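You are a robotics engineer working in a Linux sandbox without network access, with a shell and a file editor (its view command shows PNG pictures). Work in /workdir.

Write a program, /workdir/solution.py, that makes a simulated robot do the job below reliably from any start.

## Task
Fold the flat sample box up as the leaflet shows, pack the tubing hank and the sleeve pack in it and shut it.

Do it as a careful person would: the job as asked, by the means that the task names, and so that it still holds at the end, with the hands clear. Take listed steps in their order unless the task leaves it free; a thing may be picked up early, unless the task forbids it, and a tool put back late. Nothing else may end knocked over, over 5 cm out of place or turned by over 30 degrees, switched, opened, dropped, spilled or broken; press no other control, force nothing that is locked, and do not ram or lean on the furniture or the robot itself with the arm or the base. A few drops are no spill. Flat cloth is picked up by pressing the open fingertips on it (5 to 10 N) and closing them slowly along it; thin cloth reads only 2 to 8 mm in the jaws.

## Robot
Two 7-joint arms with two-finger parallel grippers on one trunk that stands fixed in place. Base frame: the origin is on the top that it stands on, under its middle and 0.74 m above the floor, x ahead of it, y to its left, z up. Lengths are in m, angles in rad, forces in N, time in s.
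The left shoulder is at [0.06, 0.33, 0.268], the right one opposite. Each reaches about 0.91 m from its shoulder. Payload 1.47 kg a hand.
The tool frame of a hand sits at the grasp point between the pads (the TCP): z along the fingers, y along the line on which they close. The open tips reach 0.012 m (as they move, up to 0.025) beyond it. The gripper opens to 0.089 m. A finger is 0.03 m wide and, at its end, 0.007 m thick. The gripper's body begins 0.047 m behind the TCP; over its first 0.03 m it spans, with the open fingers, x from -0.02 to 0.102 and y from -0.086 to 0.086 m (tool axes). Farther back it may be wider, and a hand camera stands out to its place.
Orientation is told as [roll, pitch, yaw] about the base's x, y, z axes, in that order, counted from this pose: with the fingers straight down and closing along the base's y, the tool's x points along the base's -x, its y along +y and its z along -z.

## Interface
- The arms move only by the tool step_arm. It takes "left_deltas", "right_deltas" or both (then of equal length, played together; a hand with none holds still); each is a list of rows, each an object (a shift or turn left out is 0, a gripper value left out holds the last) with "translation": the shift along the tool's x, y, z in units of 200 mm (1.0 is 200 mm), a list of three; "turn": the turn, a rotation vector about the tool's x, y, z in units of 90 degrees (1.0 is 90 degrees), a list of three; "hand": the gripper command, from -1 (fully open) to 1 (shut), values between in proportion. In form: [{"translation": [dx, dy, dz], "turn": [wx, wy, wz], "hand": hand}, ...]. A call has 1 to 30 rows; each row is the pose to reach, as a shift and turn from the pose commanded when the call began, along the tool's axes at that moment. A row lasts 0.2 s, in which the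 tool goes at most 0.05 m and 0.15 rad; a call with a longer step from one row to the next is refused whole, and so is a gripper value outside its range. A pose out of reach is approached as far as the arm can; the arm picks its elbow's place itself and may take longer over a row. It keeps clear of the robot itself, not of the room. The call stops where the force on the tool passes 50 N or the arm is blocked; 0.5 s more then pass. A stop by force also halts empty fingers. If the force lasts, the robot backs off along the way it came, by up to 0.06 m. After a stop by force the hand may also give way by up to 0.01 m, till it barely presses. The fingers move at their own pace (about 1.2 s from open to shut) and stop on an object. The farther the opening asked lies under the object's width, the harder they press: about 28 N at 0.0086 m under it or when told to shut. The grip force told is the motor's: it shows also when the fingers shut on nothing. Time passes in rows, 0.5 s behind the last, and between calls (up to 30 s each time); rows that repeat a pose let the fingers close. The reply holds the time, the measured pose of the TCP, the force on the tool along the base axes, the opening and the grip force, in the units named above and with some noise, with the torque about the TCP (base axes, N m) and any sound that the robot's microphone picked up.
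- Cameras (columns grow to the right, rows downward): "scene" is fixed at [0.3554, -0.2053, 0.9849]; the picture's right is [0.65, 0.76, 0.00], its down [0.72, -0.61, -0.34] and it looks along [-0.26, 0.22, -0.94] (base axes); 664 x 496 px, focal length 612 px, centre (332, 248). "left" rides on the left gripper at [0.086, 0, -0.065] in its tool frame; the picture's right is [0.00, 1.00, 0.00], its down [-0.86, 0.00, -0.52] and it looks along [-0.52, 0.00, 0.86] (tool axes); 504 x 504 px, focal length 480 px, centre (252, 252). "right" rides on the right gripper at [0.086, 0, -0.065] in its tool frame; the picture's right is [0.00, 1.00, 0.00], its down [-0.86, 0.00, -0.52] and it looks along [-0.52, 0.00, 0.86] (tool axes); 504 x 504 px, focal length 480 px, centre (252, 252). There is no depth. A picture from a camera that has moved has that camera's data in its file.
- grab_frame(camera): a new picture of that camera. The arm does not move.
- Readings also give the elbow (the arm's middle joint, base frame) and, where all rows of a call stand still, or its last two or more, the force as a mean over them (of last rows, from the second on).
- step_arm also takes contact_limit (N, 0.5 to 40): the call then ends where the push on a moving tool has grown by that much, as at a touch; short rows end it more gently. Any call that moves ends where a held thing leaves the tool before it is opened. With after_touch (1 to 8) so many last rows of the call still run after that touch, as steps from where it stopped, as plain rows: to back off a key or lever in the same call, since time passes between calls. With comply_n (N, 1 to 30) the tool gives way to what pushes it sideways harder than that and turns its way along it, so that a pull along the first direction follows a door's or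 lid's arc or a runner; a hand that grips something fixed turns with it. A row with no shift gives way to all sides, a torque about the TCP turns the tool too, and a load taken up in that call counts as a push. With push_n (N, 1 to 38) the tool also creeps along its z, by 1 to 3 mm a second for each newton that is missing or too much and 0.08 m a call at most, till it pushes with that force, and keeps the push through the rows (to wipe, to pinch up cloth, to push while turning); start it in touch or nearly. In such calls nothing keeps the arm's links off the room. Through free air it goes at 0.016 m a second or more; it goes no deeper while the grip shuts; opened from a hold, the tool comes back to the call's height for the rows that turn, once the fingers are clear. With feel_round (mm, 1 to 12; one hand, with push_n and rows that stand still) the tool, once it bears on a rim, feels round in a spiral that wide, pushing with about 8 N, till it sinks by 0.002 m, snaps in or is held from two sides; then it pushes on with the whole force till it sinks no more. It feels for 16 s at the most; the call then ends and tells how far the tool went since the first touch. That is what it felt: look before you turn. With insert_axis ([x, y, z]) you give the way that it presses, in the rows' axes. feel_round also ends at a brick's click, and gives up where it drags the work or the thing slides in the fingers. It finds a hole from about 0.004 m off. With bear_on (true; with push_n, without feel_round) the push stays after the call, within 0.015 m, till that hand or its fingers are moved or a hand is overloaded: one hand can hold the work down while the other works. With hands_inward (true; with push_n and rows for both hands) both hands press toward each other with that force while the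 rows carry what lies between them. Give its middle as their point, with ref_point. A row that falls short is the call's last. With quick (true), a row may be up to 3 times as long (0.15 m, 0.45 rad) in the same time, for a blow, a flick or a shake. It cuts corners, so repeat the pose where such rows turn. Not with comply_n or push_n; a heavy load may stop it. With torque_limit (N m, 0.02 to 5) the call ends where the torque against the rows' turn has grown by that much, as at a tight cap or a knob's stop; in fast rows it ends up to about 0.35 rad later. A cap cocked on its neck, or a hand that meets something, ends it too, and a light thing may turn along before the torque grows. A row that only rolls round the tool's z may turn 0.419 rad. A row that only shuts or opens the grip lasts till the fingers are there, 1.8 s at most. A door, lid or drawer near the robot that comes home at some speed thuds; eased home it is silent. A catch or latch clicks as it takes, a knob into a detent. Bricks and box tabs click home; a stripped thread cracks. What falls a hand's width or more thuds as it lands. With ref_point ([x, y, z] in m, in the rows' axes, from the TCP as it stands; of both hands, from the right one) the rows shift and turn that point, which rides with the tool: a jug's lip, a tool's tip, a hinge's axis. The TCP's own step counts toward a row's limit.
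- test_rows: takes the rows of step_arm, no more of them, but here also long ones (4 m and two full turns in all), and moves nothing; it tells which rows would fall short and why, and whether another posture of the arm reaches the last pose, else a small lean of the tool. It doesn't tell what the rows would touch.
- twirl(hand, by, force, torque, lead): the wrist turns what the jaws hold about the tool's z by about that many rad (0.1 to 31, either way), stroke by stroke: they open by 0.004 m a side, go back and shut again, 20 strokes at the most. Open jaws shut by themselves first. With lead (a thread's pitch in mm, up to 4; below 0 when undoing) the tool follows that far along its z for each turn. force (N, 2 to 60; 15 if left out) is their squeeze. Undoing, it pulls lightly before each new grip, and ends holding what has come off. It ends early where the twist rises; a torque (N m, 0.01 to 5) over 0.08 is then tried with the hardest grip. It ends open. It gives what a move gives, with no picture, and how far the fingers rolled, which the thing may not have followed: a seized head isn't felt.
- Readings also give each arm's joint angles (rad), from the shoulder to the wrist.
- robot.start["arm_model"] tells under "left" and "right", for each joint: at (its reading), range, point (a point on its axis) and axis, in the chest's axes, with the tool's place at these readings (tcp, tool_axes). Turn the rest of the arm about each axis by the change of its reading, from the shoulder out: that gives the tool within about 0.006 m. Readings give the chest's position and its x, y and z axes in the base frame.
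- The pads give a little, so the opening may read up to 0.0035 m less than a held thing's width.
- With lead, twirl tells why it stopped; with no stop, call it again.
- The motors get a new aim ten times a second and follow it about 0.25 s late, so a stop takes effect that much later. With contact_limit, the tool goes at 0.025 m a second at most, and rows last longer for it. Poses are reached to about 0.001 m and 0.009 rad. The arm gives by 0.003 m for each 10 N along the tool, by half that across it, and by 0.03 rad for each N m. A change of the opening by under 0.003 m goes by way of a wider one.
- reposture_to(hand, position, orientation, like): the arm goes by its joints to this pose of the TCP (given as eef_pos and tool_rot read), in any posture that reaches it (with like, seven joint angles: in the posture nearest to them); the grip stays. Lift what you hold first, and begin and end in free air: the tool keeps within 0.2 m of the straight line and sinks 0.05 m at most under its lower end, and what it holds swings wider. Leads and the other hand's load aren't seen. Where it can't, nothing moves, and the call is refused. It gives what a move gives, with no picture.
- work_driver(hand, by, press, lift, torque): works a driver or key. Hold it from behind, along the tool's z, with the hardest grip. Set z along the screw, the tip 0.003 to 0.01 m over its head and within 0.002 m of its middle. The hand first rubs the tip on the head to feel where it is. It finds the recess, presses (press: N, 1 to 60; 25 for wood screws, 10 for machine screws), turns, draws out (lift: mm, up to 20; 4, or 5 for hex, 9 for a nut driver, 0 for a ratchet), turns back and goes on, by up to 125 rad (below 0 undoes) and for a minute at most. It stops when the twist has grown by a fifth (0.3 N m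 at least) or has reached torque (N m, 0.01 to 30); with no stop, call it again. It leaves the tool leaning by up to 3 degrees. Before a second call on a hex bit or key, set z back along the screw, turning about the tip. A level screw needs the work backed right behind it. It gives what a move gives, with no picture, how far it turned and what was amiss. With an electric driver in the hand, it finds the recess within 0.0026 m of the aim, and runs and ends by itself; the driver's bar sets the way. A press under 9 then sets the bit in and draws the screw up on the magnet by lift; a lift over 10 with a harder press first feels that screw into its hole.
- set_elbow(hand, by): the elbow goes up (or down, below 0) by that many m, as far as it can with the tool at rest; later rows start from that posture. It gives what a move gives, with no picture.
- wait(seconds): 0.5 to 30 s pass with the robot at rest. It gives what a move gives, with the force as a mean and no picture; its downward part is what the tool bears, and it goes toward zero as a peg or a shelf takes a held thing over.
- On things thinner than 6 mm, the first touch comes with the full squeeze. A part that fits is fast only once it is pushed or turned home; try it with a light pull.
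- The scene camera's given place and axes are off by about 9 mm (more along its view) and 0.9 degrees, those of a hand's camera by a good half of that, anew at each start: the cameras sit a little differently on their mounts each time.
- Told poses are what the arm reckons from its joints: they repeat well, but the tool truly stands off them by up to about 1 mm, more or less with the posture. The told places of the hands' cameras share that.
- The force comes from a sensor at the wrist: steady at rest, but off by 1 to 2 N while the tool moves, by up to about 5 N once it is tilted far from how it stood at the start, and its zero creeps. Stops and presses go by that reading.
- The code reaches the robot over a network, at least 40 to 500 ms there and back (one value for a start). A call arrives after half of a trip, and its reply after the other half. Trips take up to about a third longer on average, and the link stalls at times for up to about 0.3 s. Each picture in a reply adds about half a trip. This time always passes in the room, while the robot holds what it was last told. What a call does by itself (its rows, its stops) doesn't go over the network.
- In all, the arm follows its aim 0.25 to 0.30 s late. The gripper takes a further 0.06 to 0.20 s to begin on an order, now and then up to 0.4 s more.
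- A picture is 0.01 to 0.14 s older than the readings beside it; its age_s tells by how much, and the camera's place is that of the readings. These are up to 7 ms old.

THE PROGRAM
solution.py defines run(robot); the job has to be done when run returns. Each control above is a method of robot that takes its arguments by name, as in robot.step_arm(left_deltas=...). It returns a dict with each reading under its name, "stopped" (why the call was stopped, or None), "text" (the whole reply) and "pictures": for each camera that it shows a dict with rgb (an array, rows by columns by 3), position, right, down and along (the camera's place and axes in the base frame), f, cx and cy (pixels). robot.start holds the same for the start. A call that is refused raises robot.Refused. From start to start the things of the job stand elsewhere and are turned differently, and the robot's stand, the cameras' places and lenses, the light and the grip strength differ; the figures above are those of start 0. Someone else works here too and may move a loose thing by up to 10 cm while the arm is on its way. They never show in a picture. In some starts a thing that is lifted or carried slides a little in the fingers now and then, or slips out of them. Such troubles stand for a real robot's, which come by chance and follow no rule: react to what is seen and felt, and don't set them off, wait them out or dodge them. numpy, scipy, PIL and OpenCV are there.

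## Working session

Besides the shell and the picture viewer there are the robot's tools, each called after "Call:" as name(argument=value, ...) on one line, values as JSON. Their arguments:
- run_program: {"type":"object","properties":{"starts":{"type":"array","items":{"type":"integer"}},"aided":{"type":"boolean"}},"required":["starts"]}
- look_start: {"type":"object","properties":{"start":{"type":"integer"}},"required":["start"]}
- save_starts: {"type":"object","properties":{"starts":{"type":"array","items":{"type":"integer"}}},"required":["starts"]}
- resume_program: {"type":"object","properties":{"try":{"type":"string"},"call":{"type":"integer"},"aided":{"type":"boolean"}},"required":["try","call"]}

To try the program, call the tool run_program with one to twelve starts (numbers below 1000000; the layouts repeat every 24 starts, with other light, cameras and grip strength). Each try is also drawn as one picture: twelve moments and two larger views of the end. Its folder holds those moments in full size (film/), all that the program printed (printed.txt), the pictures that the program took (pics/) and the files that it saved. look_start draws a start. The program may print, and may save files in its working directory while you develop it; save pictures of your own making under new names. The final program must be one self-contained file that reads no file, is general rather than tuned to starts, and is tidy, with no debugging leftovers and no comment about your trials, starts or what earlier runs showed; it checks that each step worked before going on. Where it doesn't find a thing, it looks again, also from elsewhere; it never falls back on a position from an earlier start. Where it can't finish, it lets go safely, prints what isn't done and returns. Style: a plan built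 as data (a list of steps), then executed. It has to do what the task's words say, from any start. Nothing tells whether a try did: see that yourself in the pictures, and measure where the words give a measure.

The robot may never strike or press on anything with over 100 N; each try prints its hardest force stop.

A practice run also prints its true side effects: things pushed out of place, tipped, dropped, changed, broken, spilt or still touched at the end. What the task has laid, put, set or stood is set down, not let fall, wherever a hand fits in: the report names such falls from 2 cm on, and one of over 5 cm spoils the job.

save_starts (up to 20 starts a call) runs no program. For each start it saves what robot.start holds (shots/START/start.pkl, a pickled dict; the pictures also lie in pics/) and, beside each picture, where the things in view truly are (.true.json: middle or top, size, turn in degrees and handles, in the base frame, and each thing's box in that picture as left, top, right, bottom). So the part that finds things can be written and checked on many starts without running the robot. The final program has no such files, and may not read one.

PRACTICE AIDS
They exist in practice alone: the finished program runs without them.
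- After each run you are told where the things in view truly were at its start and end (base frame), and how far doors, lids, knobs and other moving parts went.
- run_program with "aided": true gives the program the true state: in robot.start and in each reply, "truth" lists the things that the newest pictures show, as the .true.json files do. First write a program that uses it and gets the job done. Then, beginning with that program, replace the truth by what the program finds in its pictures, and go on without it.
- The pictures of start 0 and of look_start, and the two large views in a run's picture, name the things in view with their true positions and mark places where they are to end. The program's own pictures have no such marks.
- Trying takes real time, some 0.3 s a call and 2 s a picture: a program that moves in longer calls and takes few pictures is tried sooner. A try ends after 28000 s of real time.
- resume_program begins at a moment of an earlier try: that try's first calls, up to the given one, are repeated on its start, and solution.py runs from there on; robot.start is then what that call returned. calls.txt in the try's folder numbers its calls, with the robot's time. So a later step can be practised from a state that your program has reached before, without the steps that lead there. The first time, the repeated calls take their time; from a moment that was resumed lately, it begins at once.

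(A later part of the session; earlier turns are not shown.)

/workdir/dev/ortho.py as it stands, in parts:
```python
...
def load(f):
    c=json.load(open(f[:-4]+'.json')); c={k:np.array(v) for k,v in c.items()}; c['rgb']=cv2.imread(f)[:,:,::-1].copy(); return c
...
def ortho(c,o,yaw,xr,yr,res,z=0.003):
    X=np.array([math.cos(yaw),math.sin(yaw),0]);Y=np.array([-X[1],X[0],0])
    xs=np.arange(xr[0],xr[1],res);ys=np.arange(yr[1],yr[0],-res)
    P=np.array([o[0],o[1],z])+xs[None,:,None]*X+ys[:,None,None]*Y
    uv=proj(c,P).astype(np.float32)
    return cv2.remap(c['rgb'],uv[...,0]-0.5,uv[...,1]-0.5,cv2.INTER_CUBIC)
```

```bash
cd /workdir; cat dev/core.py dev/model.py dev/fold.py dev/dbg.py; cat dev/mk.sh dev/last.sh
```

```text
import math
import re
from dataclasses import dataclass, replace

import cv2
import numpy as np
from scipy.spatial.transform import Rotation

# ---------------------------------------------------------------- geometry (mm, degrees)

DOWN = np.diag([-1.0, 1.0, -1.0])   # tool axes with the fingers straight down
TIP = 24.5                          # the shut fingertips, beyond the TCP
FULL_GAP = 88.7
HANDS = ('left', 'right')


def sin(a):
    return math.sin(math.radians(a))


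def cos(a):
    return math.cos(math.radians(a))


def wrap(a):
    return (a + 180) % 360 - 180


def turn(axis, a):
    return Rotation.from_euler(axis, a, degrees=True).as_matrix()


def rotvec(matrix):
    return Rotation.from_matrix(matrix).as_rotvec()


def attitude(cam, lean=0, to=0):
    """Tool axes: the camera's side faces azimuth cam, then the wrist leans toward azimuth to."""
    return turn('z', to) @ turn('y', lean) @ turn('z', cam + 180 - to) @ DOWN


@dataclass(frozen=True)
class Way:
    """A waypoint of the shut fingertips; step is the travel per row, wait the rows spent there."""
    tip: np.ndarray
    axes: np.ndarray
    step: float = 40
    gap: float = None
    wait: int = 0

    def shifted(self, by, **changes):
        return replace(self, tip=self.tip + by, **changes)


@dataclass(frozen=True)
class Frame:
    """A place on the table."""
    x: float = 0
    y: float = 0
    yaw: float = 0

    @property
    def axes(self):
        return turn('z', self.yaw)

    def to_base(self, p):
        return np.asarray(p, float) @ self.axes.T + [self.x, self.y, 0]

    def to_local(self, p):
        return (np.asarray(p, float) - [self.x, self.y, 0]) @ self.axes

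    def moved(self, x=0, y=0, yaw=0):
        return Frame(*self.to_base([x, y, 0])[:2], self.yaw + yaw)

    def way(self, tip, axes, **options):
        return Way(self.to_base(tip), self.axes @ axes, **options)


class Failed(Exception):
    """A step did not work."""


# ---------------------------------------------------------------- the arms

class Arms:
    """Plays waypoints on the robot and keeps track of what it was last told."""

    def __init__(self, robot):
        self.robot = robot
        self.reply = robot.start
        self.aim = {hand: self.measured(hand) for hand in HANDS}
        self.sounds = ''

    def measured(self, hand):
        axes = Rotation.from_euler('xyz', self.reply[hand + '_tool_rot']).as_matrix() @ DOWN
        return Way(1000 * np.array(self.reply[hand + '_eef_pos']) + TIP * axes[:, 2], axes)

    def force(self, hand):
        return np.array(self.reply.get(hand + '_mean force', self.reply[hand + '_force']))

    def gap(self, hand):
        return 1000 * self.reply[hand + '_finger_gap']

    @staticmethod
    def between(start, ways):
        """One waypoint per row."""
        out = []
        for way in ways:
            spin = rotvec(start.axes.T @ way.axes)
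            count = max(1, math.ceil(np.linalg.norm(way.tip - start.tip) / way.step),
                        math.ceil(np.linalg.norm(spin) / 0.14))
            for k in range(1, count + 1):
                axes = start.axes @ Rotation.from_rotvec(spin * k / count).as_matrix()
                out.append(Way(start.tip + (way.tip - start.tip) * k / count, axes, gap=way.gap))
            out += [out[-1]] * way.wait
            start = way
        return out

    @staticmethod
    def rows(start, ways):
        out = []
        for way in ways:
            shift = way.tip - TIP * way.axes[:, 2] - start.tip + TIP * start.axes[:, 2]
            out.append({'translation': (start.axes.T @ shift / 200).tolist(),
                        'turn': (rotvec(start.axes.T @ way.axes) / (math.pi / 2)).tolist()})
            if way.gap is not None:
                out[-1]['hand'] = float(np.clip(1 - 2 * way.gap / FULL_GAP, -1, 1))
        return out

    def go(self, paths, holding=False, **options):
        """Plays {hand: waypoints}. Returns False where a contact_limit ended the move."""
        paths = {hand: self.between(self.aim[hand], ways) for hand, ways in paths.items()}
        count = max(map(len, paths.values()))
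        paths = {hand: ways + ways[-1:] * (count - len(ways)) for hand, ways in paths.items()}
        self.sounds = ''
        done = 0
        while done < count:
            part = {hand: ways[done:done + 30] for hand, ways in paths.items()}
            self.reply = self.robot.step_arm(
                **{hand + '_deltas': self.rows(self.aim[hand], ways) for hand, ways in part.items()}, **options)
            self.sounds += self.reply['text']
            self.aim.update({hand: ways[-1] for hand, ways in part.items()})
            DBG(self, paths)  # DEV
            stopped = self.reply['stopped'] or ('out of reach' in self.reply['text'] and 'out of reach')
            if stopped:
                meant, self.aim = self.aim, {hand: self.measured(hand) for hand in HANDS}
                if 'left the tool' in stopped and not holding:
                    # A finger that slides off the card counts as losing a hold: take the move up again.
                    row = int(re.search(r'row (\d+)', stopped).group(1))
                    rest = {hand: paths[hand][done + row - 1:] if hand in paths else [meant[hand]] for hand in HANDS}
                    return self.go(rest, **options)
                if 'contact_limit' in options and self.reply['stopped']:
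                    return False
                raise Failed('a move fell short: ' + stopped)
            done += 30
        return True

    def swing(self, hand, way, like=None):
        """Goes there by the joints, through free air."""
        options = {} if like is None else {'like': list(like)}
        self.reply = self.robot.reposture_to(
            hand=hand, position=((way.tip - TIP * way.axes[:, 2]) / 1000).tolist(),
            orientation=Rotation.from_matrix(way.axes @ DOWN.T).as_euler('xyz').tolist(), **options)
        self.aim[hand] = self.measured(hand)
        DBG(self, [hand], q=True)  # DEV

    def bear(self, hand, direction, newtons, limit=10):
        """Moves on along direction (or back) till the tool pushes with that force. Returns the travel."""
        travel = 0
        for _ in range(4):
            missing = newtons + self.force(hand) @ direction
            if abs(missing) < 0.15 * newtons:
                return travel
            by = float(np.clip(missing / 3, -5, min(5, limit - travel)))
            if abs(by) < 0.3:
                break
            travel += by
            self.go({hand: [self.aim[hand].shifted(by * direction, step=3, gap=None, wait=2)]})
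        raise Failed('the finger found nothing firm to bear on')


# ---------------------------------------------------------------- the box

def mirrored(half):
    return half + [(-x, y) for x, y in reversed(half)]


def blank_panels():
    """name: (parent, a point of the crease, the way the panel runs from it, outline), all as the blank lies flat.

    The box's x runs along the front wall, its y from the front wall to the lid, from the middle of the floor."""
    panels = {
        'floor': (None, None, None, mirrored([(81.5, -64), (81.5, 64)])),
        'front wall': ('floor', (0, -64), (0, -1), mirrored([(83, -64), (83, -103.2)])),
        'wall top': ('front wall', (0, -103.2), (0, -1), mirrored([(83, -103.2), (83, -110.1)])),
        'inner wall': ('wall top', (0, -110.1), (0, -1), mirrored([(79, -110.1), (76, -146.5)])),
        'back wall': ('floor', (0, 64), (0, 1), mirrored([(81.5, 64), (81.5, 103)])),
        'lid': ('back wall', (0, 103), (0, 1), mirrored([(77, 103), (77, 221)])),
        'flap': ('lid', (0, 221), (0, 1), mirrored([(70, 221), (70, 239), (60, 251.5)])),
    }
    for s, side in ((1, 'right'), (-1, 'left')):
        def flip(points):
            return [(s * x, y) for x, y in points]
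        panels[side + ' side'] = ('floor', (s * 81.5, 0), (s, 0),
                                  flip([(81.5, -60.7), (120.5, -60.7), (120.5, 60.7), (81.5, 60.7)]))
        panels[side + ' front ear'] = (side + ' side', (0, -60.7), (0, -1),
                                       flip([(84, -60.7), (119.5, -60.7), (119.5, -90), (108.5, -110), (84, -110)]))
        panels[side + ' back ear'] = (side + ' side', (0, 60.7), (0, 1),
                                      flip([(84, 60.7), (119.5, 60.7), (119.5, 86), (108.5, 105.5), (84, 105.5)]))
        panels[side + ' wing'] = ('lid', (s * 77, 0), (s, 0),
                                  flip([(77, 109), (90, 114), (101, 126), (107, 143), (107, 202), (77, 213)]))
    return panels


PANELS = blank_panels()


def panel_pose(name, angles):
    """The turn and shift that take a panel from the flat blank to its place, given the creases' angles."""
    parent, point, runs, _ = PANELS[name]
    if parent is None:
        return np.eye(3), np.zeros(3)
    axes, shift = panel_pose(parent, angles)
    pivot = np.array([*point, 1.5])
    fold = Rotation.from_rotvec(np.cross([*runs, 0], [0, 0, 1]) * math.radians(angles.get(name, 0))).as_matrix()
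    return axes @ fold, shift + axes @ (pivot - fold @ pivot)


def on_panel(name, angles, points):
    axes, shift = panel_pose(name, angles)
    return np.asarray(points, float) @ axes.T + shift


UP = np.array([0.0, 0.0, 1.0])


def reach_of_finger(axes, direction):
    """How far the shut fingers stand out from their middle in that direction."""
    x, y, _ = np.abs(direction @ axes)
    return max(15.5 * x + 6.5 * y, 8 * x + 12.5 * y)


def heading(az):
    return np.array([cos(az), sin(az), 0.0])


class Job:
    def __init__(self, robot):
        self.robot = robot
        self.arms = Arms(robot)
        self.box = None
        D.job = self  # DEV

    def go(self, hand, *ways, **options):
        return self.arms.go({hand: list(ways)}, **options)

    def at(self, tip, axes, **options):
        return self.box.way(tip, axes, **options)

    def above(self, hand, z, **options):
        aim = self.arms.aim[hand]
        return Way(np.array([*aim.tip[:2], z]), aim.axes, **options)

    def hold_down(self, hand, xy, axes, newtons=26):
        low = 3 + 15.5 * abs(axes[2, 0]) + 5 * abs(axes[2, 1])
        self.go(hand, self.at([*xy, 75], axes, gap=0), self.at([*xy, low + 4], axes),
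                self.at([*xy, low - newtons / 3.6], axes, step=4, wait=2))
        self.arms.bear(hand, -UP, newtons)

    def raise_panel(self, hand, az, hinge, length, along=0, angle=138, cam=None, push=16, arm=30):
        axes = attitude(az if cam is None else cam)
        out, half = heading(az), reach_of_finger(axes, heading(az))
        outward = self.box.axes @ out

        def at(u, z, **options):
            return self.at(out * (hinge + u + half) + heading(az + 90) * along + UP * z, axes, **options)

        self.go(hand, at(length + 6, 70, gap=0), at(length + 6, 8), at(length + 5, -0.3, step=4),
                at(length - 5, -0.3, step=3, wait=2))
        radius = length - 5 - self.arms.bear(hand, -outward, push)
        self.go(hand, *[at(radius * cos(a), radius * sin(a), step=4) for a in range(4, 50, 4)])
        ways = [at(length + 5, radius * sin(48), step=12), at(length + 5, 1.5, step=12), at(length - 4, 1.5, step=5)]
        for a in range(10, 91, 5):
            ways.append(at(length * cos(a) + 1.5 * sin(a) - 5, np.clip(length * sin(a) - 6, 1.5, arm), step=6))
        for a in np.linspace(100, angle, 5):
            ways.append(at(arm * cos(a) + 1.5 * sin(a) - 1.5, 1.5 + arm * sin(a) - 1.5 * cos(a), step=6))
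        self.go(hand, *ways[:-1], replace(ways[-1], wait=2))
        if self.arms.force(hand) @ outward < 1.5:
            raise Failed('the finger slid off the panel')
        self.go(hand, at(5, arm + 3, step=15), at(22, arm + 3, step=15), at(25, 70))

    def fold_ear(self, hand, side, end, axes, angle=150):
        path = []
        for a in [-25, *range(0, angle + 1, 15)]:
            crease = np.array([side * (93 if a < 80 else 86), end * 60.7, 15])
            normal = np.array([side * cos(a), end * sin(a), 0])
            path.append(crease + 24 * np.array([-side * sin(a), end * cos(a), 0])
                        + normal * (1.5 + reach_of_finger(axes, normal)))
        self.go(hand, self.at(path[0] + 50 * UP, axes, gap=0), *[self.at(p, axes, step=20) for p in path],
                self.at(path[-1], axes), self.at(path[-3], axes, step=20), self.at(path[-3] + 50 * UP, axes, step=25))

    def slide_box(self, hand, goal):
        """Slides the gripped box over the table."""
        start, aim = self.box, self.arms.aim[hand]
        tip, axes = start.to_local(aim.tip), start.axes.T @ aim.axes
        count = int(abs(goal.yaw - start.yaw) / 7) + 1
        places = np.linspace([start.x, start.y, start.yaw], [goal.x, goal.y, goal.yaw], count + 1)[1:]
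        self.box = goal
        self.go(hand, *[Frame(*p).way(tip, axes, step=15) for p in places])


# ---- DEV
np.set_printoptions(precision=1, suppress=True)
LOG = open('log.txt', 'w')
def log(*a): print(*a, file=LOG, flush=True)
SHORT = {'right side': 'RS', 'left side': 'LS', 'right front ear': 'RFE', 'left front ear': 'LFE', 'right back ear': 'RBE', 'left back ear': 'LBE',
         'front wall': 'FW', 'wall top': 'WT', 'inner wall': 'IW', 'back wall': 'BW', 'lid': 'LID', 'lid flap': 'FLAP', 'right lid wing': 'RW', 'left lid wing': 'LW'}
STATE = open('state.txt', 'w')
class D: n = 0; job = None; tag = ''; quiet = False
def DBG(arms, hands, q=False):
    D.n += 1; f = getattr(D.job, 'box', None) or Frame(); r = arms.reply
    s = f"#{D.n} {r['time']:.0f}s {D.tag}"; D.tag = ''
    for h in hands:
        m = arms.measured(h)
        s += f" | {h[0]} {f.to_local(m.tip)} e{(m.tip - arms.aim[h].tip) @ f.axes} F{arms.force(h) @ f.axes} g{arms.gap(h):.1f}"
        if q: s += ' q' + str(np.round(np.degrees(r[h + '_joint angles'])).astype(int))
    extra = [l[:230] for l in r['text'].split('\n') if not l.startswith(('left_', 'right_', 'chest', 'time', 'stops so', 'left joints', 'right joints'))]
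    log(s.replace('  ', ' ').replace('  ', ' ').replace('[ ', '['), *extra); keep(D.job)
def keep(job):
    f = job.box or Frame()
    print(repr((D.n, [float(f.x), float(f.y), float(f.yaw)], {h: (w.tip.tolist(), w.axes.tolist()) for h, w in job.arms.aim.items()})), file=STATE, flush=True)
def resume(robot):
    j = Job(robot); n, f, aims = RESUME; D.n = n; j.box = Frame(*f)
    if aims: j.arms.aim = {h: Way(np.array(t), np.array(R)) for h, (t, R) in aims.items()}
    return j
def truth_frame(truth):
    t = [t for t in truth if t['name'] == 'flat sample box']
    if not t: return None
    t = t[0]; f = Frame(1000 * t['centre'][0], 1000 * t['centre'][1], t['yaw'])
    return f
def see(job, *cams):
    out = {}; f = None
    for c in cams:
        r = job.robot.grab_frame(camera=c); D.n += 1
        for t in r.get('truth', []):
            n = t['name'].replace('flat sample box ', '')
            if n in SHORT: out[SHORT[n]] = round(t['now'])
            if n == 'flat sample box': f = truth_frame([t]); out['box'] = (np.round(job.box.to_local(1000 * np.array(t['centre']))).tolist(), round(wrap(t['yaw'] - job.box.yaw)), t['tilt'])
    log(f'#{D.n} SEE', ' '.join(f'{k}={v}' for k, v in sorted(out.items()))); keep(job)
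    return f
#!/bin/bash
# mk.sh experiment.py [run call]
cd /workdir
{ cat dev/core.py dev/model.py dev/fold.py dev/dbg.py
if [ -n "$2" ]; then echo "RESUME = $(grep "^($3, " $(find runs/$2* -name state.txt) | tail -1)"; fi
cat $1; } > solution.py
python3 -m py_compile solution.py; date
#!/bin/bash
d=$(ls -d /workdir/runs/* | tail -1); echo $d; cat $(find $d -name log.txt)
```

```bash
cd /workdir; cat dev/x2.py dev/x3.py dev/x4.py dev/chk.py; ls runs/029_start3 runs/029_start3/*| head -50; sh dev/last.sh
```

```text
HAND = {1: 'left', -1: 'right'}
def run(robot):
    j = Job(robot); j.box = truth_frame(robot.start['truth']); a = j.arms; A = attitude
    a.swing('left', j.at([150, 0, 80], A(-15))); a.swing('right', j.at([-30, 0, 100], A(-90, 30, -135)))
    j.hold_down('right', (0, -10), A(-90, 30, -150))
    j.raise_panel('left', 0, 81.5, 39, cam=-15)
    G = lambda z, **k: j.at([87, 0, z], A(-90, 15, 0), **k)
    a.go({'right': [j.above('right', 70), j.at([-120, -30, 100], A(-90))], 'left': [G(70, gap=45), G(16, step=20)]})
    j.go('left', G(16, gap=0))
    j.slide_box('left', Frame(225, 0, 90))
    j.go('left', G(16, gap=35)); j.go('left', j.at([100, 0, 100], A(-90)))
    j.box = see(j, 'left')
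    j.go('left', j.at([130, -50, 80], A(-90), gap=0))
    for s in (1, -1):
        j.hold_down(HAND[-s], (-s * 30, 0), A(-90, 30, 90 + 90 * s), 26 if s < 0 else 12)
        if s < 0:
            j.raise_panel('right', 180, 81.5, 39, cam=195)
        j.fold_ear(HAND[s], s, -1, A(-90)); j.fold_ear(HAND[s], s, 1, A(-90))
        j.go(HAND[s], j.at([s * 130, 0, 100], A(-90)))
        see(j, HAND[s])
        if s > 0:
            j.go('right', j.above('right', 70), j.at([-150, 0, 100], A(195)))
HAND = {1: 'left', -1: 'right'}
def lift_front(j, hand, cam, x=0):
    axes = attitude(cam); out = heading(-90); half = reach_of_finger(axes, out); outward = j.box.axes @ out; L = 82.5
    at = lambda u, z, **o: j.at(out * (64 + u + half) + UP * z + [x, 0, 0], axes, **o)
    j.go(hand, at(L + 8, 70, gap=0), at(L + 8, 8), at(L + 7, -0.5, step=4), at(L - 4, -0.5, step=3, wait=2))
    r = L - 4 - j.arms.bear(hand, -outward, 8)
    ways = [at(r * cos(a) - a / 15, -0.5 + r * sin(a), step=6) for a in range(4, 37, 4)]
    ways += [at(L + 6, r * sin(36), step=15), at(L + 6, 2, step=25)]
    for a in range(10, 91, 10): ways.append(at(L * cos(a) + 1.5 * sin(a) - 4, np.clip(L * sin(a) - 10, 2, 72), step=16))
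    j.go(hand, *ways[:-1], replace(ways[-1], wait=2))
    if j.arms.force(hand) @ outward < 0.8: raise Failed('slid')
    return at
def straddle(j, y, z, lean, gap=30, x=0, cam=0, **o):
    e = np.array([0, cos(lean), sin(lean)])
    return j.at(np.array([x, y, z]) - gap / 2 * e, attitude(cam, lean, -90), gap=gap, **o)
def run(robot):
    j = Job(robot); j.box = truth_frame(robot.start['truth']); a = j.arms; A = attitude
    D.n = 37
    j.go('left', j.above('left', 80)); a.swing('left', j.at([140, 0, 80], A(-15)))
    j.hold_down('right', (-20, 15), A(195, 25, 170), 22)
    h = reach_of_finger(A(-15), heading(0))
    j.go('left', j.at([135, 0, 28], A(-15)), j.at([80 + h, 0, 28], A(-15), step=10, wait=1), j.at([125, 0, 28], A(-15), step=20), j.at([125, 0, 80], A(-15)), j.at([10, -170, 80], A(-75))); see(j, 'left')
    at = lift_front(j, 'left', -75, 10)
    for t in (30, 60, 90, 110):
        C = np.array([-57 + 30 * sin(t) - 1.5 * cos(t) - 7 * (1 - t / 90), 41 + 7 * (1 - t / 90) + 30 * cos(t) + 1.5 * sin(t)])
        j.go('left', j.at([10, C[0] - 16, C[1]], A(-75), step=5, wait=2)); see(j, 'left')
    j.go('left', j.above('left', 100), j.at([10, -120, 110], A(-75))); see(j, 'left')
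def prebend(j, hand='left'):
    axes = attitude(-90, 25, 0); out = heading(-90); outward = j.box.axes @ out; L = 43.3
    def at(u, z, x=8, axes=axes, **o): return j.at([x, -103.2 - u - 15.5, z + 2.2], axes, **o)
    j.go(hand, at(L + 8, 70, gap=0), at(L + 8, 8), at(L + 7, -0.5, step=4), at(L - 6, -0.5, step=3, wait=2))
    r = L - 6 - j.arms.bear(hand, -outward, 15)
    j.go(hand, *[at(r * cos(a), r * sin(a) - 0.5, step=4) for a in range(4, 50, 4)]); see(j, hand)
    ways = [at(L + 8, r * sin(48), step=15), at(L + 8, 1, x=40, step=20), at(L - 2, 1, x=40, step=6)]
    for a in range(10, 91, 8): ways.append(at(L * cos(a) + 3.5 * sin(a) - 4, np.clip(L * sin(a) - 7, 1, 32), x=40, step=7))
    ways += [at(-4, 32, 40, step=6), at(-11, 30, 40, attitude(-90, 30, -20), step=6, wait=2)]
    j.go(hand, *ways); see(j, hand)
    j.go(hand, at(25, 30, 40, step=15), at(30, 70, 40))
def lift_front(j, hand='left'):
    axes = attitude(-75); out = heading(-90); half = reach_of_finger(axes, out); outward = j.box.axes @ out; L = 44
    at = lambda u, z, **o: j.at(out * (64 + u + half) + UP * z, axes, **o)
    j.go(hand, at(L + 32, 60, gap=0), at(L + 32, 8), at(L + 30, 1, step=6), at(L - 5, 1, step=6, wait=2)); see(j, hand)
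    r = L - 5 - j.arms.bear(hand, -outward, 14)
    j.go(hand, *[at(r * cos(a), 1 + r * sin(a) * 0.9, step=5) for a in range(5, 46, 5)]); see(j, hand)
    j.go(hand, at(12, 28, step=5), at(0, 28, step=5, wait=2)); see(j, hand)
    j.go(hand, at(45, 28, step=15), at(50, 80))
def run(robot):
    j = Job(robot); j.box = truth_frame(robot.start['truth']); a = j.arms; A = attitude
    D.n = 37
    j.go('left', j.above('left', 80)); a.swing('left', j.at([140, 0, 80], A(-15)))
    j.hold_down('right', (-20, 15), A(195, 25, 170), 15)
    h = reach_of_finger(A(-15), heading(0))
    j.go('left', j.at([135, 0, 28], A(-15)), j.at([80 + h, 0, 28], A(-15), step=10, wait=1), j.at([125, 0, 28], A(-15), step=20), j.at([125, 0, 80], A(-15)), j.at([30, -190, 80], A(-90, 25, 0)))
    j.go('right', j.above('right', 70))
    j.hold_down('right', (0, -80), A(180, 30, 115), 26)
    prebend(j); see(j, 'left')
    j.go('right', j.above('right', 70))
    j.hold_down('right', (-12, 20), A(180, 28, 150), 26)
    lift_front(j); see(j, 'left')
"""offline clearance + IK checks"""
import sys, pickle; sys.path.insert(0, '/workdir/dev')
exec(open('/workdir/dev/core.py').read()); exec(open('/workdir/dev/model.py').read())
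from kin import Kin
np.set_printoptions(precision=1, suppress=True)
def tip_len(gap):
    s = (gap / 2 - 44.46 + 35.465) / 55
    return 55 * math.sqrt(1 - s * s) + 59.098 + 61.5 - 149.8
def hand_boxes(gap=0):
    g = gap / 2; d = tip_len(0) - tip_len(gap); B = []
    for s in (1, -1):
        def y(a, b): return sorted((s * a, s * b))
        B += [('pad', (-15.5, 15.5), y(g, g + 6.5), (d, d + 40)), ('stem', (-8, 8), y(g, g + 12.5), (d + 8, d + 40))]
        for k in range(4): B.append(('widen', (-10, 10), y(g + 4 * k, g + 12.5 + 4.4 * (k + .5)), (d + 40 + 4.5 * k, d + 44.5 + 4.5 * k)))
        B.append(('knuckle', (-17, 17), y(0, 52 + g * .77), (58 + d, 100)))
    B += [('body', (-20, 20), (-53, 53), (68, 102)), ('body2', (-37, 37), (-53, 53), (100, 175)), ('cam', (35, 102), (-22, 22), (84, 125)),
          ('blackbox', (-58, -35), (-20, 20), (100, 147)), ('wrist', (-45, 45), (-45, 45), (175, 300))]
    return [(n, np.array([x[0], yy[0], -h[1]]), np.array([x[1], yy[1], -h[0]])) for n, x, yy, h in B]
def hand_points(way, gap=0):
    P = []; N = []
    for n, lo, hi in hand_boxes(gap):
        ax = [np.linspace(lo[i], hi[i], max(2, int((hi[i] - lo[i]) / 5) + 1)) for i in range(3)]
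        G = np.stack(np.meshgrid(*ax, indexing='ij'), -1).reshape(-1, 3)
        G = G[((G == lo) | (G == hi)).any(1)]; P.append(G); N += [n] * len(G)
    return np.concatenate(P) @ way.axes.T + way.tip, np.array(N)
def poly_dist(P, poly):
    A = np.array(poly, float); Bv = np.roll(A, -1, 0) - A
    D = P[:, None] - A; t = np.clip((D * Bv).sum(-1) / (Bv * Bv).sum(-1), 0, 1)
    d = np.linalg.norm(D - t[..., None] * Bv, axis=-1).min(1)
    c = Bv[:, 0] * D[..., 1] - Bv[:, 1] * D[..., 0]
    return np.where((c >= 0).all(1) | (c <= 0).all(1), 0, d)
def vs_box(way, angles, gap=0, thr=10):
    P, N = hand_points(way, gap); out = {}
    for name in PANELS:
        R, t = panel_pose(name, angles); L = (P - t) @ R
        d = np.hypot(poly_dist(L[:, :2], PANELS[name][3]), np.maximum(np.abs(L[:, 2] - 1.5) - 1.5, 0))
        if d.min() < thr: out[name] = f'{d.min():.1f}{N[d.argmin()]}'
    if P[:, 2].min() < thr: out['table'] = f'{P[:, 2].min():.1f}{N[P[:, 2].argmin()]}'
    return out
def vs_hand(a, b, ga=0, gb=0):
    P, N = hand_points(a, ga); L = (P - b.tip) @ b.axes; best = (1e9,)
    for n, lo, hi in hand_boxes(gb):
        d = np.linalg.norm(np.maximum(np.maximum(lo - L, L - hi), 0), axis=1)
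        best = min(best, (round(float(d.min()), 1), str(N[d.argmin()]), n))
    return best
START = pickle.load(open('/workdir/shots/0/start.pkl', 'rb')); KIN = {h: Kin(START, h) for h in HANDS}
def ik(h, way, q=None, iters=200, null=0.05):
    k = KIN[h]; p = (way.tip - TIP * way.axes[:, 2]) / 1000; mid = k.lim.mean(1); half = (k.lim[:, 1] - k.lim[:, 0]) / 2
    seeds = [q] if q is not None else [np.array([a, -0.7, b, 2.4, 0, 1.3, c]) for a in (-.5, .8) for b in (0, .8) for c in (-2, 0, 2)]
    best = None
    for q in seeds:
        q = np.array(q, float)
        for it in range(iters):
            t, R, P, A = k.fk(q); e = np.r_[p - t, 0.3 * rotvec(way.axes @ R.T)]
            J = np.r_[np.cross(A, t - P).T, 0.3 * A.T]; Ji = J.T @ np.linalg.inv(J @ J.T + 1e-4 * np.eye(6))
            dq = Ji @ e + (np.eye(7) - Ji @ J) @ (-((q - mid) / half) ** 7) * (null if it < iters - 10 else 0)
            q = np.clip(q + dq * min(1, 0.3 / (np.abs(dq).max() + 1e-9)), k.lim[:, 0], k.lim[:, 1])
        m = np.degrees(np.minimum(q - k.lim[:, 0], k.lim[:, 1] - q)); ok = np.linalg.norm(e) < 1e-3
        if best is None or (ok, m.min()) > best[0]: best = ((ok, m.min()), q, int(m.argmin()) + 1, P[3])
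    return best
def W(tip, *att): return Way(np.array(tip, float), attitude(*att))
def reach(h, box, way):
    (ok, m), q, j, el = ik(h, box.way(way.tip, way.axes), iters=60)
    return f"{'ok' if ok else 'NO'} margin {m:.0f} j{j} q{np.round(np.degrees(q)).astype(int)}"
runs/029_start3/calls.txt
runs/029_start3/film.png
runs/029_start3/log.txt
runs/029_start3/printed.txt
runs/029_start3/solution.py
runs/029_start3/state.txt

runs/029_start3:
calls.txt
film
film.png
log.txt
pics
printed.txt
solution.py
state.txt

runs/029_start3/film:
00_98s.png
01_106s.png
02_106s.png
03_113s.png
04_121s.png
05_121s.png
06_128s.png
07_128s.png
08_136s.png
09_145s.png
10_145s.png
11_151s.png

runs/029_start3/pics:
053_right.json
053_right.png
070_left.json
070_left.png
072_left.json
072_left.png
075_left.json
075_left.png
080_left.json
080_left.png
/workdir/runs/029_start3
#38 99s | l [37. 0.4 73.3] e[1.1 1.4 -6.7] F[0. -0.3 0.3] g0.0
#39 102s | l [140.2 0. 80.1] e[0. 0. 0.] F[0.1 0.1 -0.6] g0.0 q[-9 -61 62 164 56 69 81]
#40 106s | r [-19.5 14.3 8.3] e[0.5 -0.7 2.6] F[-3.7 2.5 15.8] g0.0
#41 112s | l [29.5 -190.1 80.2] e[-0.5 -0.1 0.2] F[0.4 -0.3 -0.8] g0.0
#42 113s | r [-20. 15.2 69.1] e[0. 0.2 -0.9] F[0.2 -0.4 0.1] g0.0
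#43 116s | r [1.2 -80.5 6.3] e[1.2 -0.5 4.9] F[-4. 4.4 21.4] g0.0
#44 117s | r [1.2 -80.5 6.1] e[1.2 -0.5 6.3] F[-5.5 5.4 27.1] g0.0
#45 121s | l [7.7 -161.7 3.9] e[-0.3 -5.7 2.2] F[-0.4 -7.8 -0.5] g0.0
#46 122s | l [7.8 -161.8 4.7] e[-0.2 -8.2 3. ] F[-0.5 -9.8 -0.6] g0.0
#47 124s | l [8.2 -161.5 5. ] e[0.2 -9.6 3.3] F[-0.1 -11.9 -0.4] g0.0
#48 125s | l [8.6 -160.7 5.5] e[0.6 -9.9 3.8] F[-0. -13. -0.2] g0.0
#49 128s | l [8.4 -149.7 30.8] e[0.4 -9.5 5.2] F[2.7 -11.3 4.3] g0.0
#50 SEE BW=0 FW=0 IW=14 LBE=69 LFE=69 LID=0 LS=69 LW=0 RBE=71 RFE=71 RS=72 WT=29 box=([1.0, 1.0, 2.0], 1, 0)
#51 134s | l [39.3 -107.9 32.5] e[-0.7 -0.2 0.3] F[-0.9 -3. -0.1] g0.0
#52 SEE BW=0 FW=0 IW=10 LBE=69 LFE=69 LID=0 LS=69 LW=0 RBE=71 RFE=71 RS=72 WT=99 box=([1.0, 1.0, 2.0], 1, 0)
#53 136s | l [39.9 -148.8 72.2] e[-0.1 -0.1 -0. ] F[0.2 -0.2 -0.4] g0.0
#54 SEE BW=0 FW=0 IW=2 LBE=69 LFE=69 LID=0 LS=69 LW=0 RBE=71 RFE=71 RS=72 WT=51 box=([1.0, 1.0, 2.0], 1, 0)
#55 138s | r [0.1 -80.6 69.6] e[0.1 -0.6 -0.4] F[-0. 0.2 -0.2] g0.0
#56 140s | r [-11.4 19. 8.8] e[0.6 -1. 5.6] F[-5.8 1.1 22.3] g0.0
#57 144s | l [-0.8 -120.3 1.2] e[-0.8 -0.6 0.2] F[-0.7 -3. 0.5] g0.0
#58 SEE BW=0 FW=2 IW=6 LBE=69 LFE=69 LID=0 LS=69 LW=0 RBE=71 RFE=71 RS=72 WT=84 box=([1.0, 1.0, 1.0], 1, 0)
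#59 146s | l [-0.7 -120.  2.2] e[-0.7 -4. 1.2] F[0.2 -7. 0.5] g0.0
#60 148s | l [-0.1 -119.  3. ] e[-0.1 -5.3 2. ] F[1. -9.6 1.2] g0.0
#61 149s | l [0.3 -118.3 3.2] e[0.3 -6.1 2.2] F[1. -11.1 0.7] g0.0
#62 151s | l [0.4 -118.  3.3] e[0.4 -6.8 2.3] F[2.1 -11.5 0.6] g0.0
```

View /workdir/start0/pics/000_scene.png

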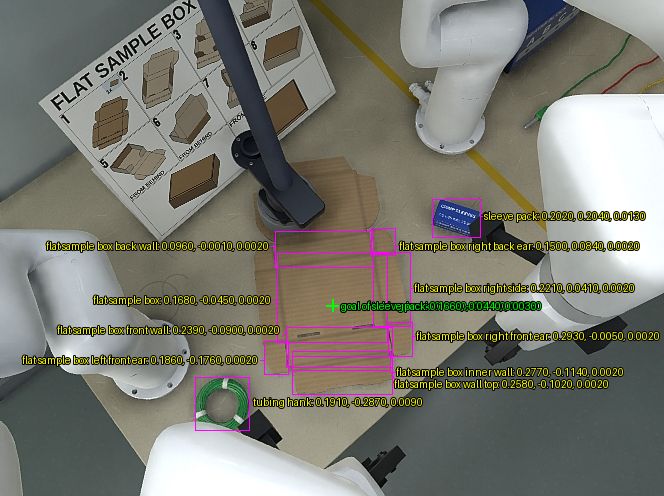

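View /workdir/runs/029_start3/film.png

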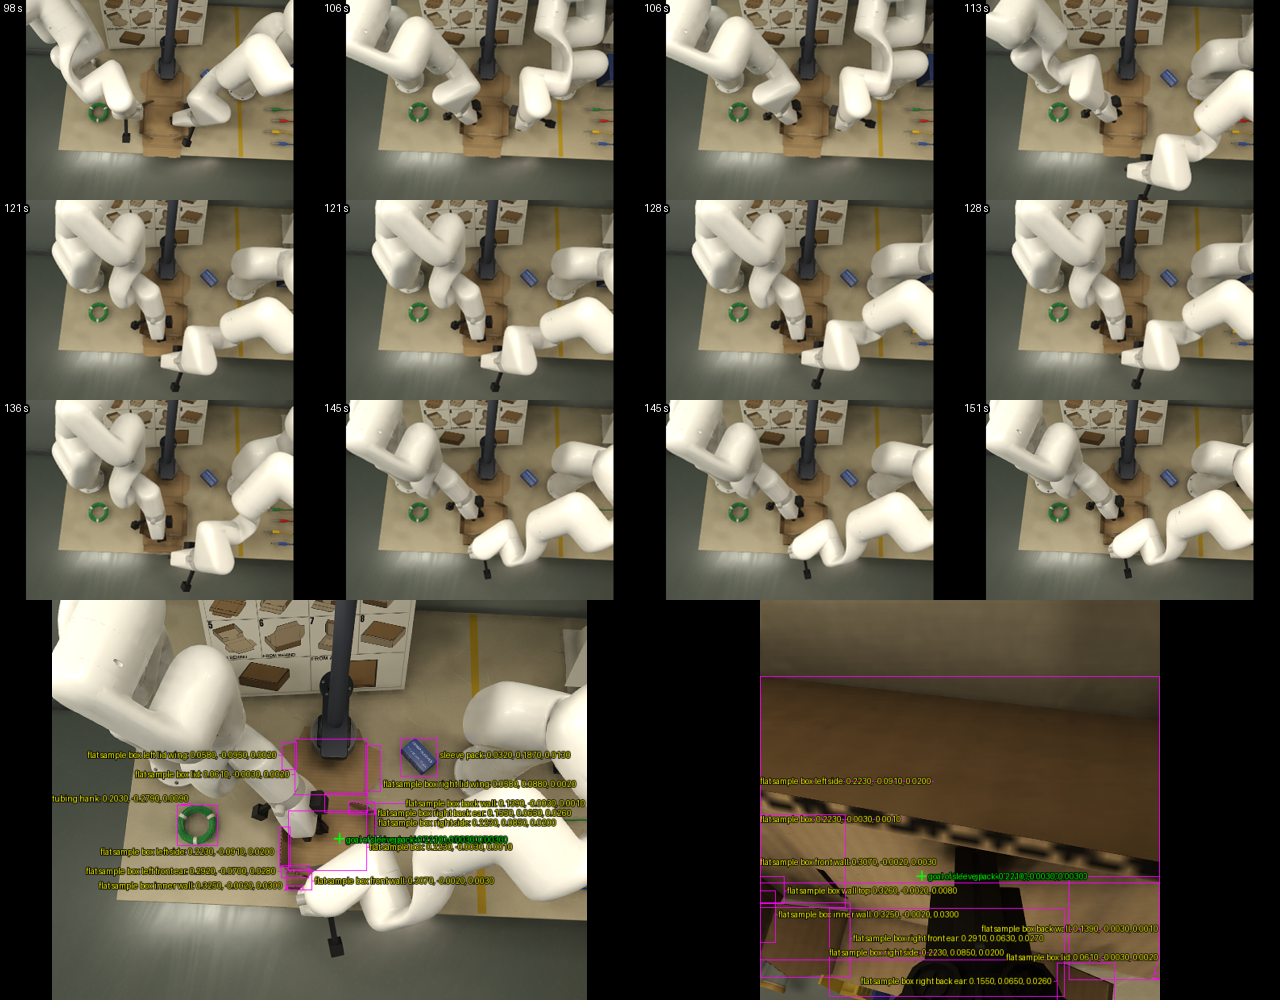

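```bash
cd /workdir; cat runs/029_start3/printed.txt | tail -40; cat runs/025_start3/log.txt | cut -c1-200; ls *.png 2>/dev/null; ls runs/003_start0/pics
```

```text
Traceback (most recent call last):
  File "solution.py", line 382, in run
    lift_front(j); see(j, 'left')
    ~~~~~~~~~~^^^
  File "solution.py", line 366, in lift_front
    r = L - 5 - j.arms.bear(hand, -outward, 14)
                ~~~~~~~~~~~^^^^^^^^^^^^^^^^^^^^
  File "solution.py", line 179, in bear
    raise Failed('the finger found nothing firm to bear on')
<run_path>.Failed: the finger found nothing firm to bear on
#1 6s | l [150.3 0.3 79.8] e[0. 0. 0.] F[0.1 0.1 -0.6] g88.7 q[1 -63 64 163 58 71 96]
#2 9s | r [-29.8 0.2 99.9] e[0. 0. 0.] F[0.4 0.2 -0.5] g88.7 q[59 -25 -19 162 29 50 17]
#3 12s | r [0.8 -10.7 7. ] e[0.8 -0.7 5.2] F[-4.4 3.1 15.7] g0.0
#4 13s | r [1. -10.9 6.7] e[1. -0.9 8.3] F[-7.8 5.9 27.3] g0.0
#5 17s | l [135.9 -0.3 0.3] e[3.7 -0.3 -0.4] F[7.5 -0.1 3.7] g0.0
#6 18s | l [135.9 -0.3 0.2] e[6.5 -0.3 -0.5] F[12.5 0.2 7.2] g0.0
#7 20s | l [135.8 -0.2 0.2] e[7.7 -0.2 -0.5] F[12.9 -0.6 4.9] g0.0
#8 21s | l [135.7 -0.2 0.2] e[8.5 -0.2 -0.5] F[15. -0.4 6. ] g0.0
#9 24s | l [128.8 1. 19.3] e[11.2 1. -2.9] F[19.4 0.7 4.3] g0.0
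#10 31s | l [76.5 -0.6 22.5] e[1.2 -0.6 -0.2] F[3.2 -0.3 1.5] g0.0
#11 32s | l [76.5 -0.6 22.5] e[1.2 -0.6 -0.2] F[3.2 -0.5 1.6] g0.0
#12 34s | l [122.7 -0.4 70.1] e[-0.4 -0.4 0.1] F[-0.5 -0.5 -0.8] g0.0
#13 37s | r [-120.1 -31.1 99.6] e[-0.1 -1.1 -0.4] F[0.4 0.2 0.1] g0.0 | l [87.1 -0.3 15.7] e[0.1 -0.3 -0.3] F[0. 0.4 -0.3] g44.5
#14 39s | l [86.9 -0.4 16.2] e[-0.1 -0.4 0.2] F[-0. 0.1 -0. ] g2.7
#15 41s | l [86.6 0.2 16.3] e[-0.4 0.2 0.3] F[0.4 0.2 0.8] g2.7
#16 42s | l [86.6 0.2 16.3] e[-0.4 0.2 0.3] F[0.2 -0.2 -0.3] g34.8
#17 44s | l [100.1 -0.3 100.3] e[0.1 -0.3 0.3] F[0. -0.2 -0.8] g34.8
#18 SEE BW=0 FW=0 IW=0 LBE=0 LFE=0 LID=0 LS=0 RBE=0 RFE=0 RS=72 RW=0 WT=0 box=([1.0, 0.0, 2.0], 0, 0)
#19 45s | l [129.5 -50.6 79.5] e[-0.5 -0.6 -0.5] F[-0.3 0.5 -0.4] g0.0
#20 48s | r [-29.5 0.1 3.9] e[0.5 0.1 1.7] F[-1.3 1. 8.8] g0.0
#21 49s | r [-29.5 0.1 3.7] e[0.5 0.1 2.6] F[-2.3 1.1 11.3] g0.0
#22 54s | l [55.4 -64. 64.7] e[-0.8 0.4 -0.3] F[0.2 0.1 -0.3] g0.0
#23 59s | l [56.3 64.7 64.9] e[0.2 0.3 -0.1] F[-0.1 0.3 -1. ] g0.0
#24 61s | l [130.4 -0.4 99.8] e[0.4 -0.4 -0.2] F[-0.3 0.5 -0.9] g0.0
#25 SEE BW=0 FW=0 IW=0 LBE=0 LFE=0 LID=0 LS=0 LW=0 RBE=71 RFE=71 RS=67 WT=0 box=([1.0, 0.0, 2.0], 0, 0)
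#26 64s | r [-150.2 0.2 99.6] e[-0.2 0.2 -0.4] F[0.1 0.3 -0.1] g0.0
#27 67s | l [30.4 -0.6 4.4] e[0.4 -0.6 6.1] F[6.2 4.8 23.9] g0.0
#28 70s | r [-140.  1.1 0.2] e[-7.8 1.1 -0.5] F[-19.5 -2.5 8.7] g0.0
#29 72s | r [-139.8 1.2 0.2] e[-6.5 1.2 -0.5] F[-16.8 -2.7 6.9] g0.0
#30 75s | r [-128.9 2. 27. ] e[-7.2 2. 0.2] F[-18.6 -0. 11.1] g0.0
#31 82s | r [-78.1 0.3 22.9] e[-2.8 0.3 0.2] F[-7.5 0.8 4.4] g0.0
#32 83s | r [-77.9 0.3 22.7] e[-2.6 0.3 0. ] F[-6.9 0.8 3.7] g0.0
#33 85s | r [-123.5 0.1 69.3] e[-0.4 0.1 -0.7] F[-0.1 -0.1 0.2] g0.0
#34 91s | r [-55.9 -64.8 64.7] e[0.2 -0.4 -0.3] F[0.4 0. 0. ] g0.0
#35 96s | r [-56.2 65.1 65.5] e[-0.1 0.6 0.5] F[0.1 0.2 0. ] g0.0
#36 98s | r [-130.5 0.1 100.1] e[-0.5 0.1 0.1] F[0.7 0. 0.3] g0.0
#37 SEE BW=0 FW=0 IW=0 LBE=69 LFE=69 LID=0 LS=69 RBE=71 RFE=71 RS=56 RW=0 WT=0 box=([-6.0, -0.0, 2.0], -1, 0)
000_left.json
000_left.png
000_right.json
000_right.png
000_scene.json
000_scene.png
003_right.json
003_right.png
006_right.json
006_right.png
008_right.json
008_right.png
009_scene.json
009_scene.png
```

```bash
cd /workdir; cat dev/ortho.py; python3 - <<'E'
import json,glob
for s in range(24):
    T={}
    for f in glob.glob(f'shots/{s}/pics/*.true.json')+glob.glob(f'shots/{s}/*.true.json'):
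        d=json.load(open(f))
        for t in (d if isinstance(d,list) else d.get('things',d)):
            T[t['name']]=t
    if s==0: print(list(T)); print(T.get('tubing hank'))
    o=[]
    for n in T:
        if n in('flat sample box','tubing hank','sleeve pack') or not (n.startswith('flat sample') or n.startswith('goal')):
            t=T[n]; c=t.get('centre') or t.get('top'); o.append(f"{n[-4:]}({c[0]*1000:.0f},{c[1]*1000:.0f},{t.get('yaw')})")
    print(s,*sorted(o))
E
```

```text
import json,numpy as np,cv2,math,glob
def load(f):
    c=json.load(open(f[:-4]+'.json')); c={k:np.array(v) for k,v in c.items()}; c['rgb']=cv2.imread(f)[:,:,::-1].copy(); return c
def proj(c,P):
    d=P-c['position']; z=d@c['along']
    return np.stack([c['cx']+c['f']*(d@c['right'])/z, c['cy']+c['f']*(d@c['down'])/z],-1)
def ortho(c,o,yaw,xr,yr,res,z=0.003):
    X=np.array([math.cos(yaw),math.sin(yaw),0]);Y=np.array([-X[1],X[0],0])
    xs=np.arange(xr[0],xr[1],res);ys=np.arange(yr[1],yr[0],-res)
    P=np.array([o[0],o[1],z])+xs[None,:,None]*X+ys[:,None,None]*Y
    uv=proj(c,P).astype(np.float32)
    return cv2.remap(c['rgb'],uv[...,0]-0.5,uv[...,1]-0.5,cv2.INTER_CUBIC)
['flat sample box', 'tubing hank', 'flat sample box inside', 'sleeve pack', 'flat sample box right front ear', 'flat sample box right side', 'flat sample box inner wall', 'flat sample box wall top', 'flat sample box front wall', 'flat sample box left front ear', 'flat sample box right back ear', 'flat sample box back wall']
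{'name': 'tubing hank', 'centre': [0.191, -0.287, 0.009], 'size': [0.084, 0.084, 0.017], 'yaw': -128.0, 'tilt': 0, 'foot_top_z': [0.0, 0.017]}
0  box(168,-45,58.0) hank(191,-287,-128.0) pack(202,204,30.0)
1  box(186,-116,96.0) hank(215,-300,-102.0) pack(295,160,-26.0)
2  box(204,-60,64.0) hank(226,-322,129.0) pack(1,148,129.0)
3  box(197,-48,94.0) hank(203,-279,-18.0) pack(32,187,43.0)
4  box(165,-39,110.0) hank(261,-258,168.0) pack(207,204,-92.0)
5  box(159,-19,99.0) hank(196,-301,-92.0) pack(106,161,65.0)
6  box(165,-48,106.0) hank(252,-227,100.0) pack(113,159,-71.0)
7  box(161,-41,82.0) hank(185,-273,-148.0) pack(218,220,33.0)
8  box(216,-59,74.0) hank(186,-371,162.0) pack(223,150,-159.0)
9  box(197,-16,103.0) eeve(252,449,-90.0) hank(152,-256,91.0) pack(151,253,-135.0)
10  box(175,-83,82.0) hank(257,-316,44.0) pack(23,104,-99.0)
11  box(189,-40,76.0) hank(216,-278,152.0) pack(108,175,106.0)
12  box(132,-105,96.0) hank(223,-302,38.0) pack(119,106,82.0)
13  box(250,-114,101.0) hank(220,-376,-145.0) pack(188,91,-36.0)
14  box(179,-103,92.0) hank(257,-326,61.0) pack(141,218,-170.0)
15  box(168,-83,84.0) hank(203,-314,-82.0) pack(90,188,-140.0)
16  box(220,-92,75.0) hank(225,-339,159.0) pack(143,97,112.0)
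17  box(126,90,-87.0) flet(514,70,-84.0) hank(228,330,-44.0) pack(39,-151,166.0)
18  box(150,52,-95.0) flet(509,149,-85.0) hank(245,287,144.0) pack(313,-115,-118.0)
19  box(158,-88,74.0) hank(196,-346,57.0) pack(162,245,-126.0)
20  box(262,-65,73.0) hank(229,-285,44.0) pack(313,204,161.0)
21  box(256,-103,107.0) hank(223,-319,74.0) pack(254,94,-131.0)
22  box(197,-75,112.0) hank(193,-325,28.0) pack(93,141,-77.0)
23  box(197,-23,109.0) hank(205,-285,-137.0) pack(238,175,49.0)
```

```bash
cd /workdir; mkdir -p tmp; python3 - <<'E'
import sys; sys.path.insert(0,'dev')
from ortho import *
ims=[]
for s in [0,1,2,4,9,10,12,13,17,18,20,21]:
    c=load(glob.glob(f'shots/{s}/pics/*scene.png')[0])
    im=ortho(c,(0,0),math.pi/2,(-0.55,0.55),(-0.55,0.25),0.0028,0)
    im=np.ascontiguousarray(im); cv2.putText(im,str(s),(5,20),0,0.7,(255,255,0),2)
    for x in (0,0.2,0.4):
        for y in (-0.4,-0.2,0,0.2,0.4): cv2.circle(im,(int((y+0.55)/0.0028),int((0.25+x)/0.0028)),2,(255,0,0),-1)
    ims.append(im)
M=np.vstack([np.hstack(ims[i:i+4]) for i in (0,4,8)])
cv2.imwrite('tmp/lay.png',M[:,:,::-1]); print(M.shape)
E
```

```text
(858, 1572, 3)
```

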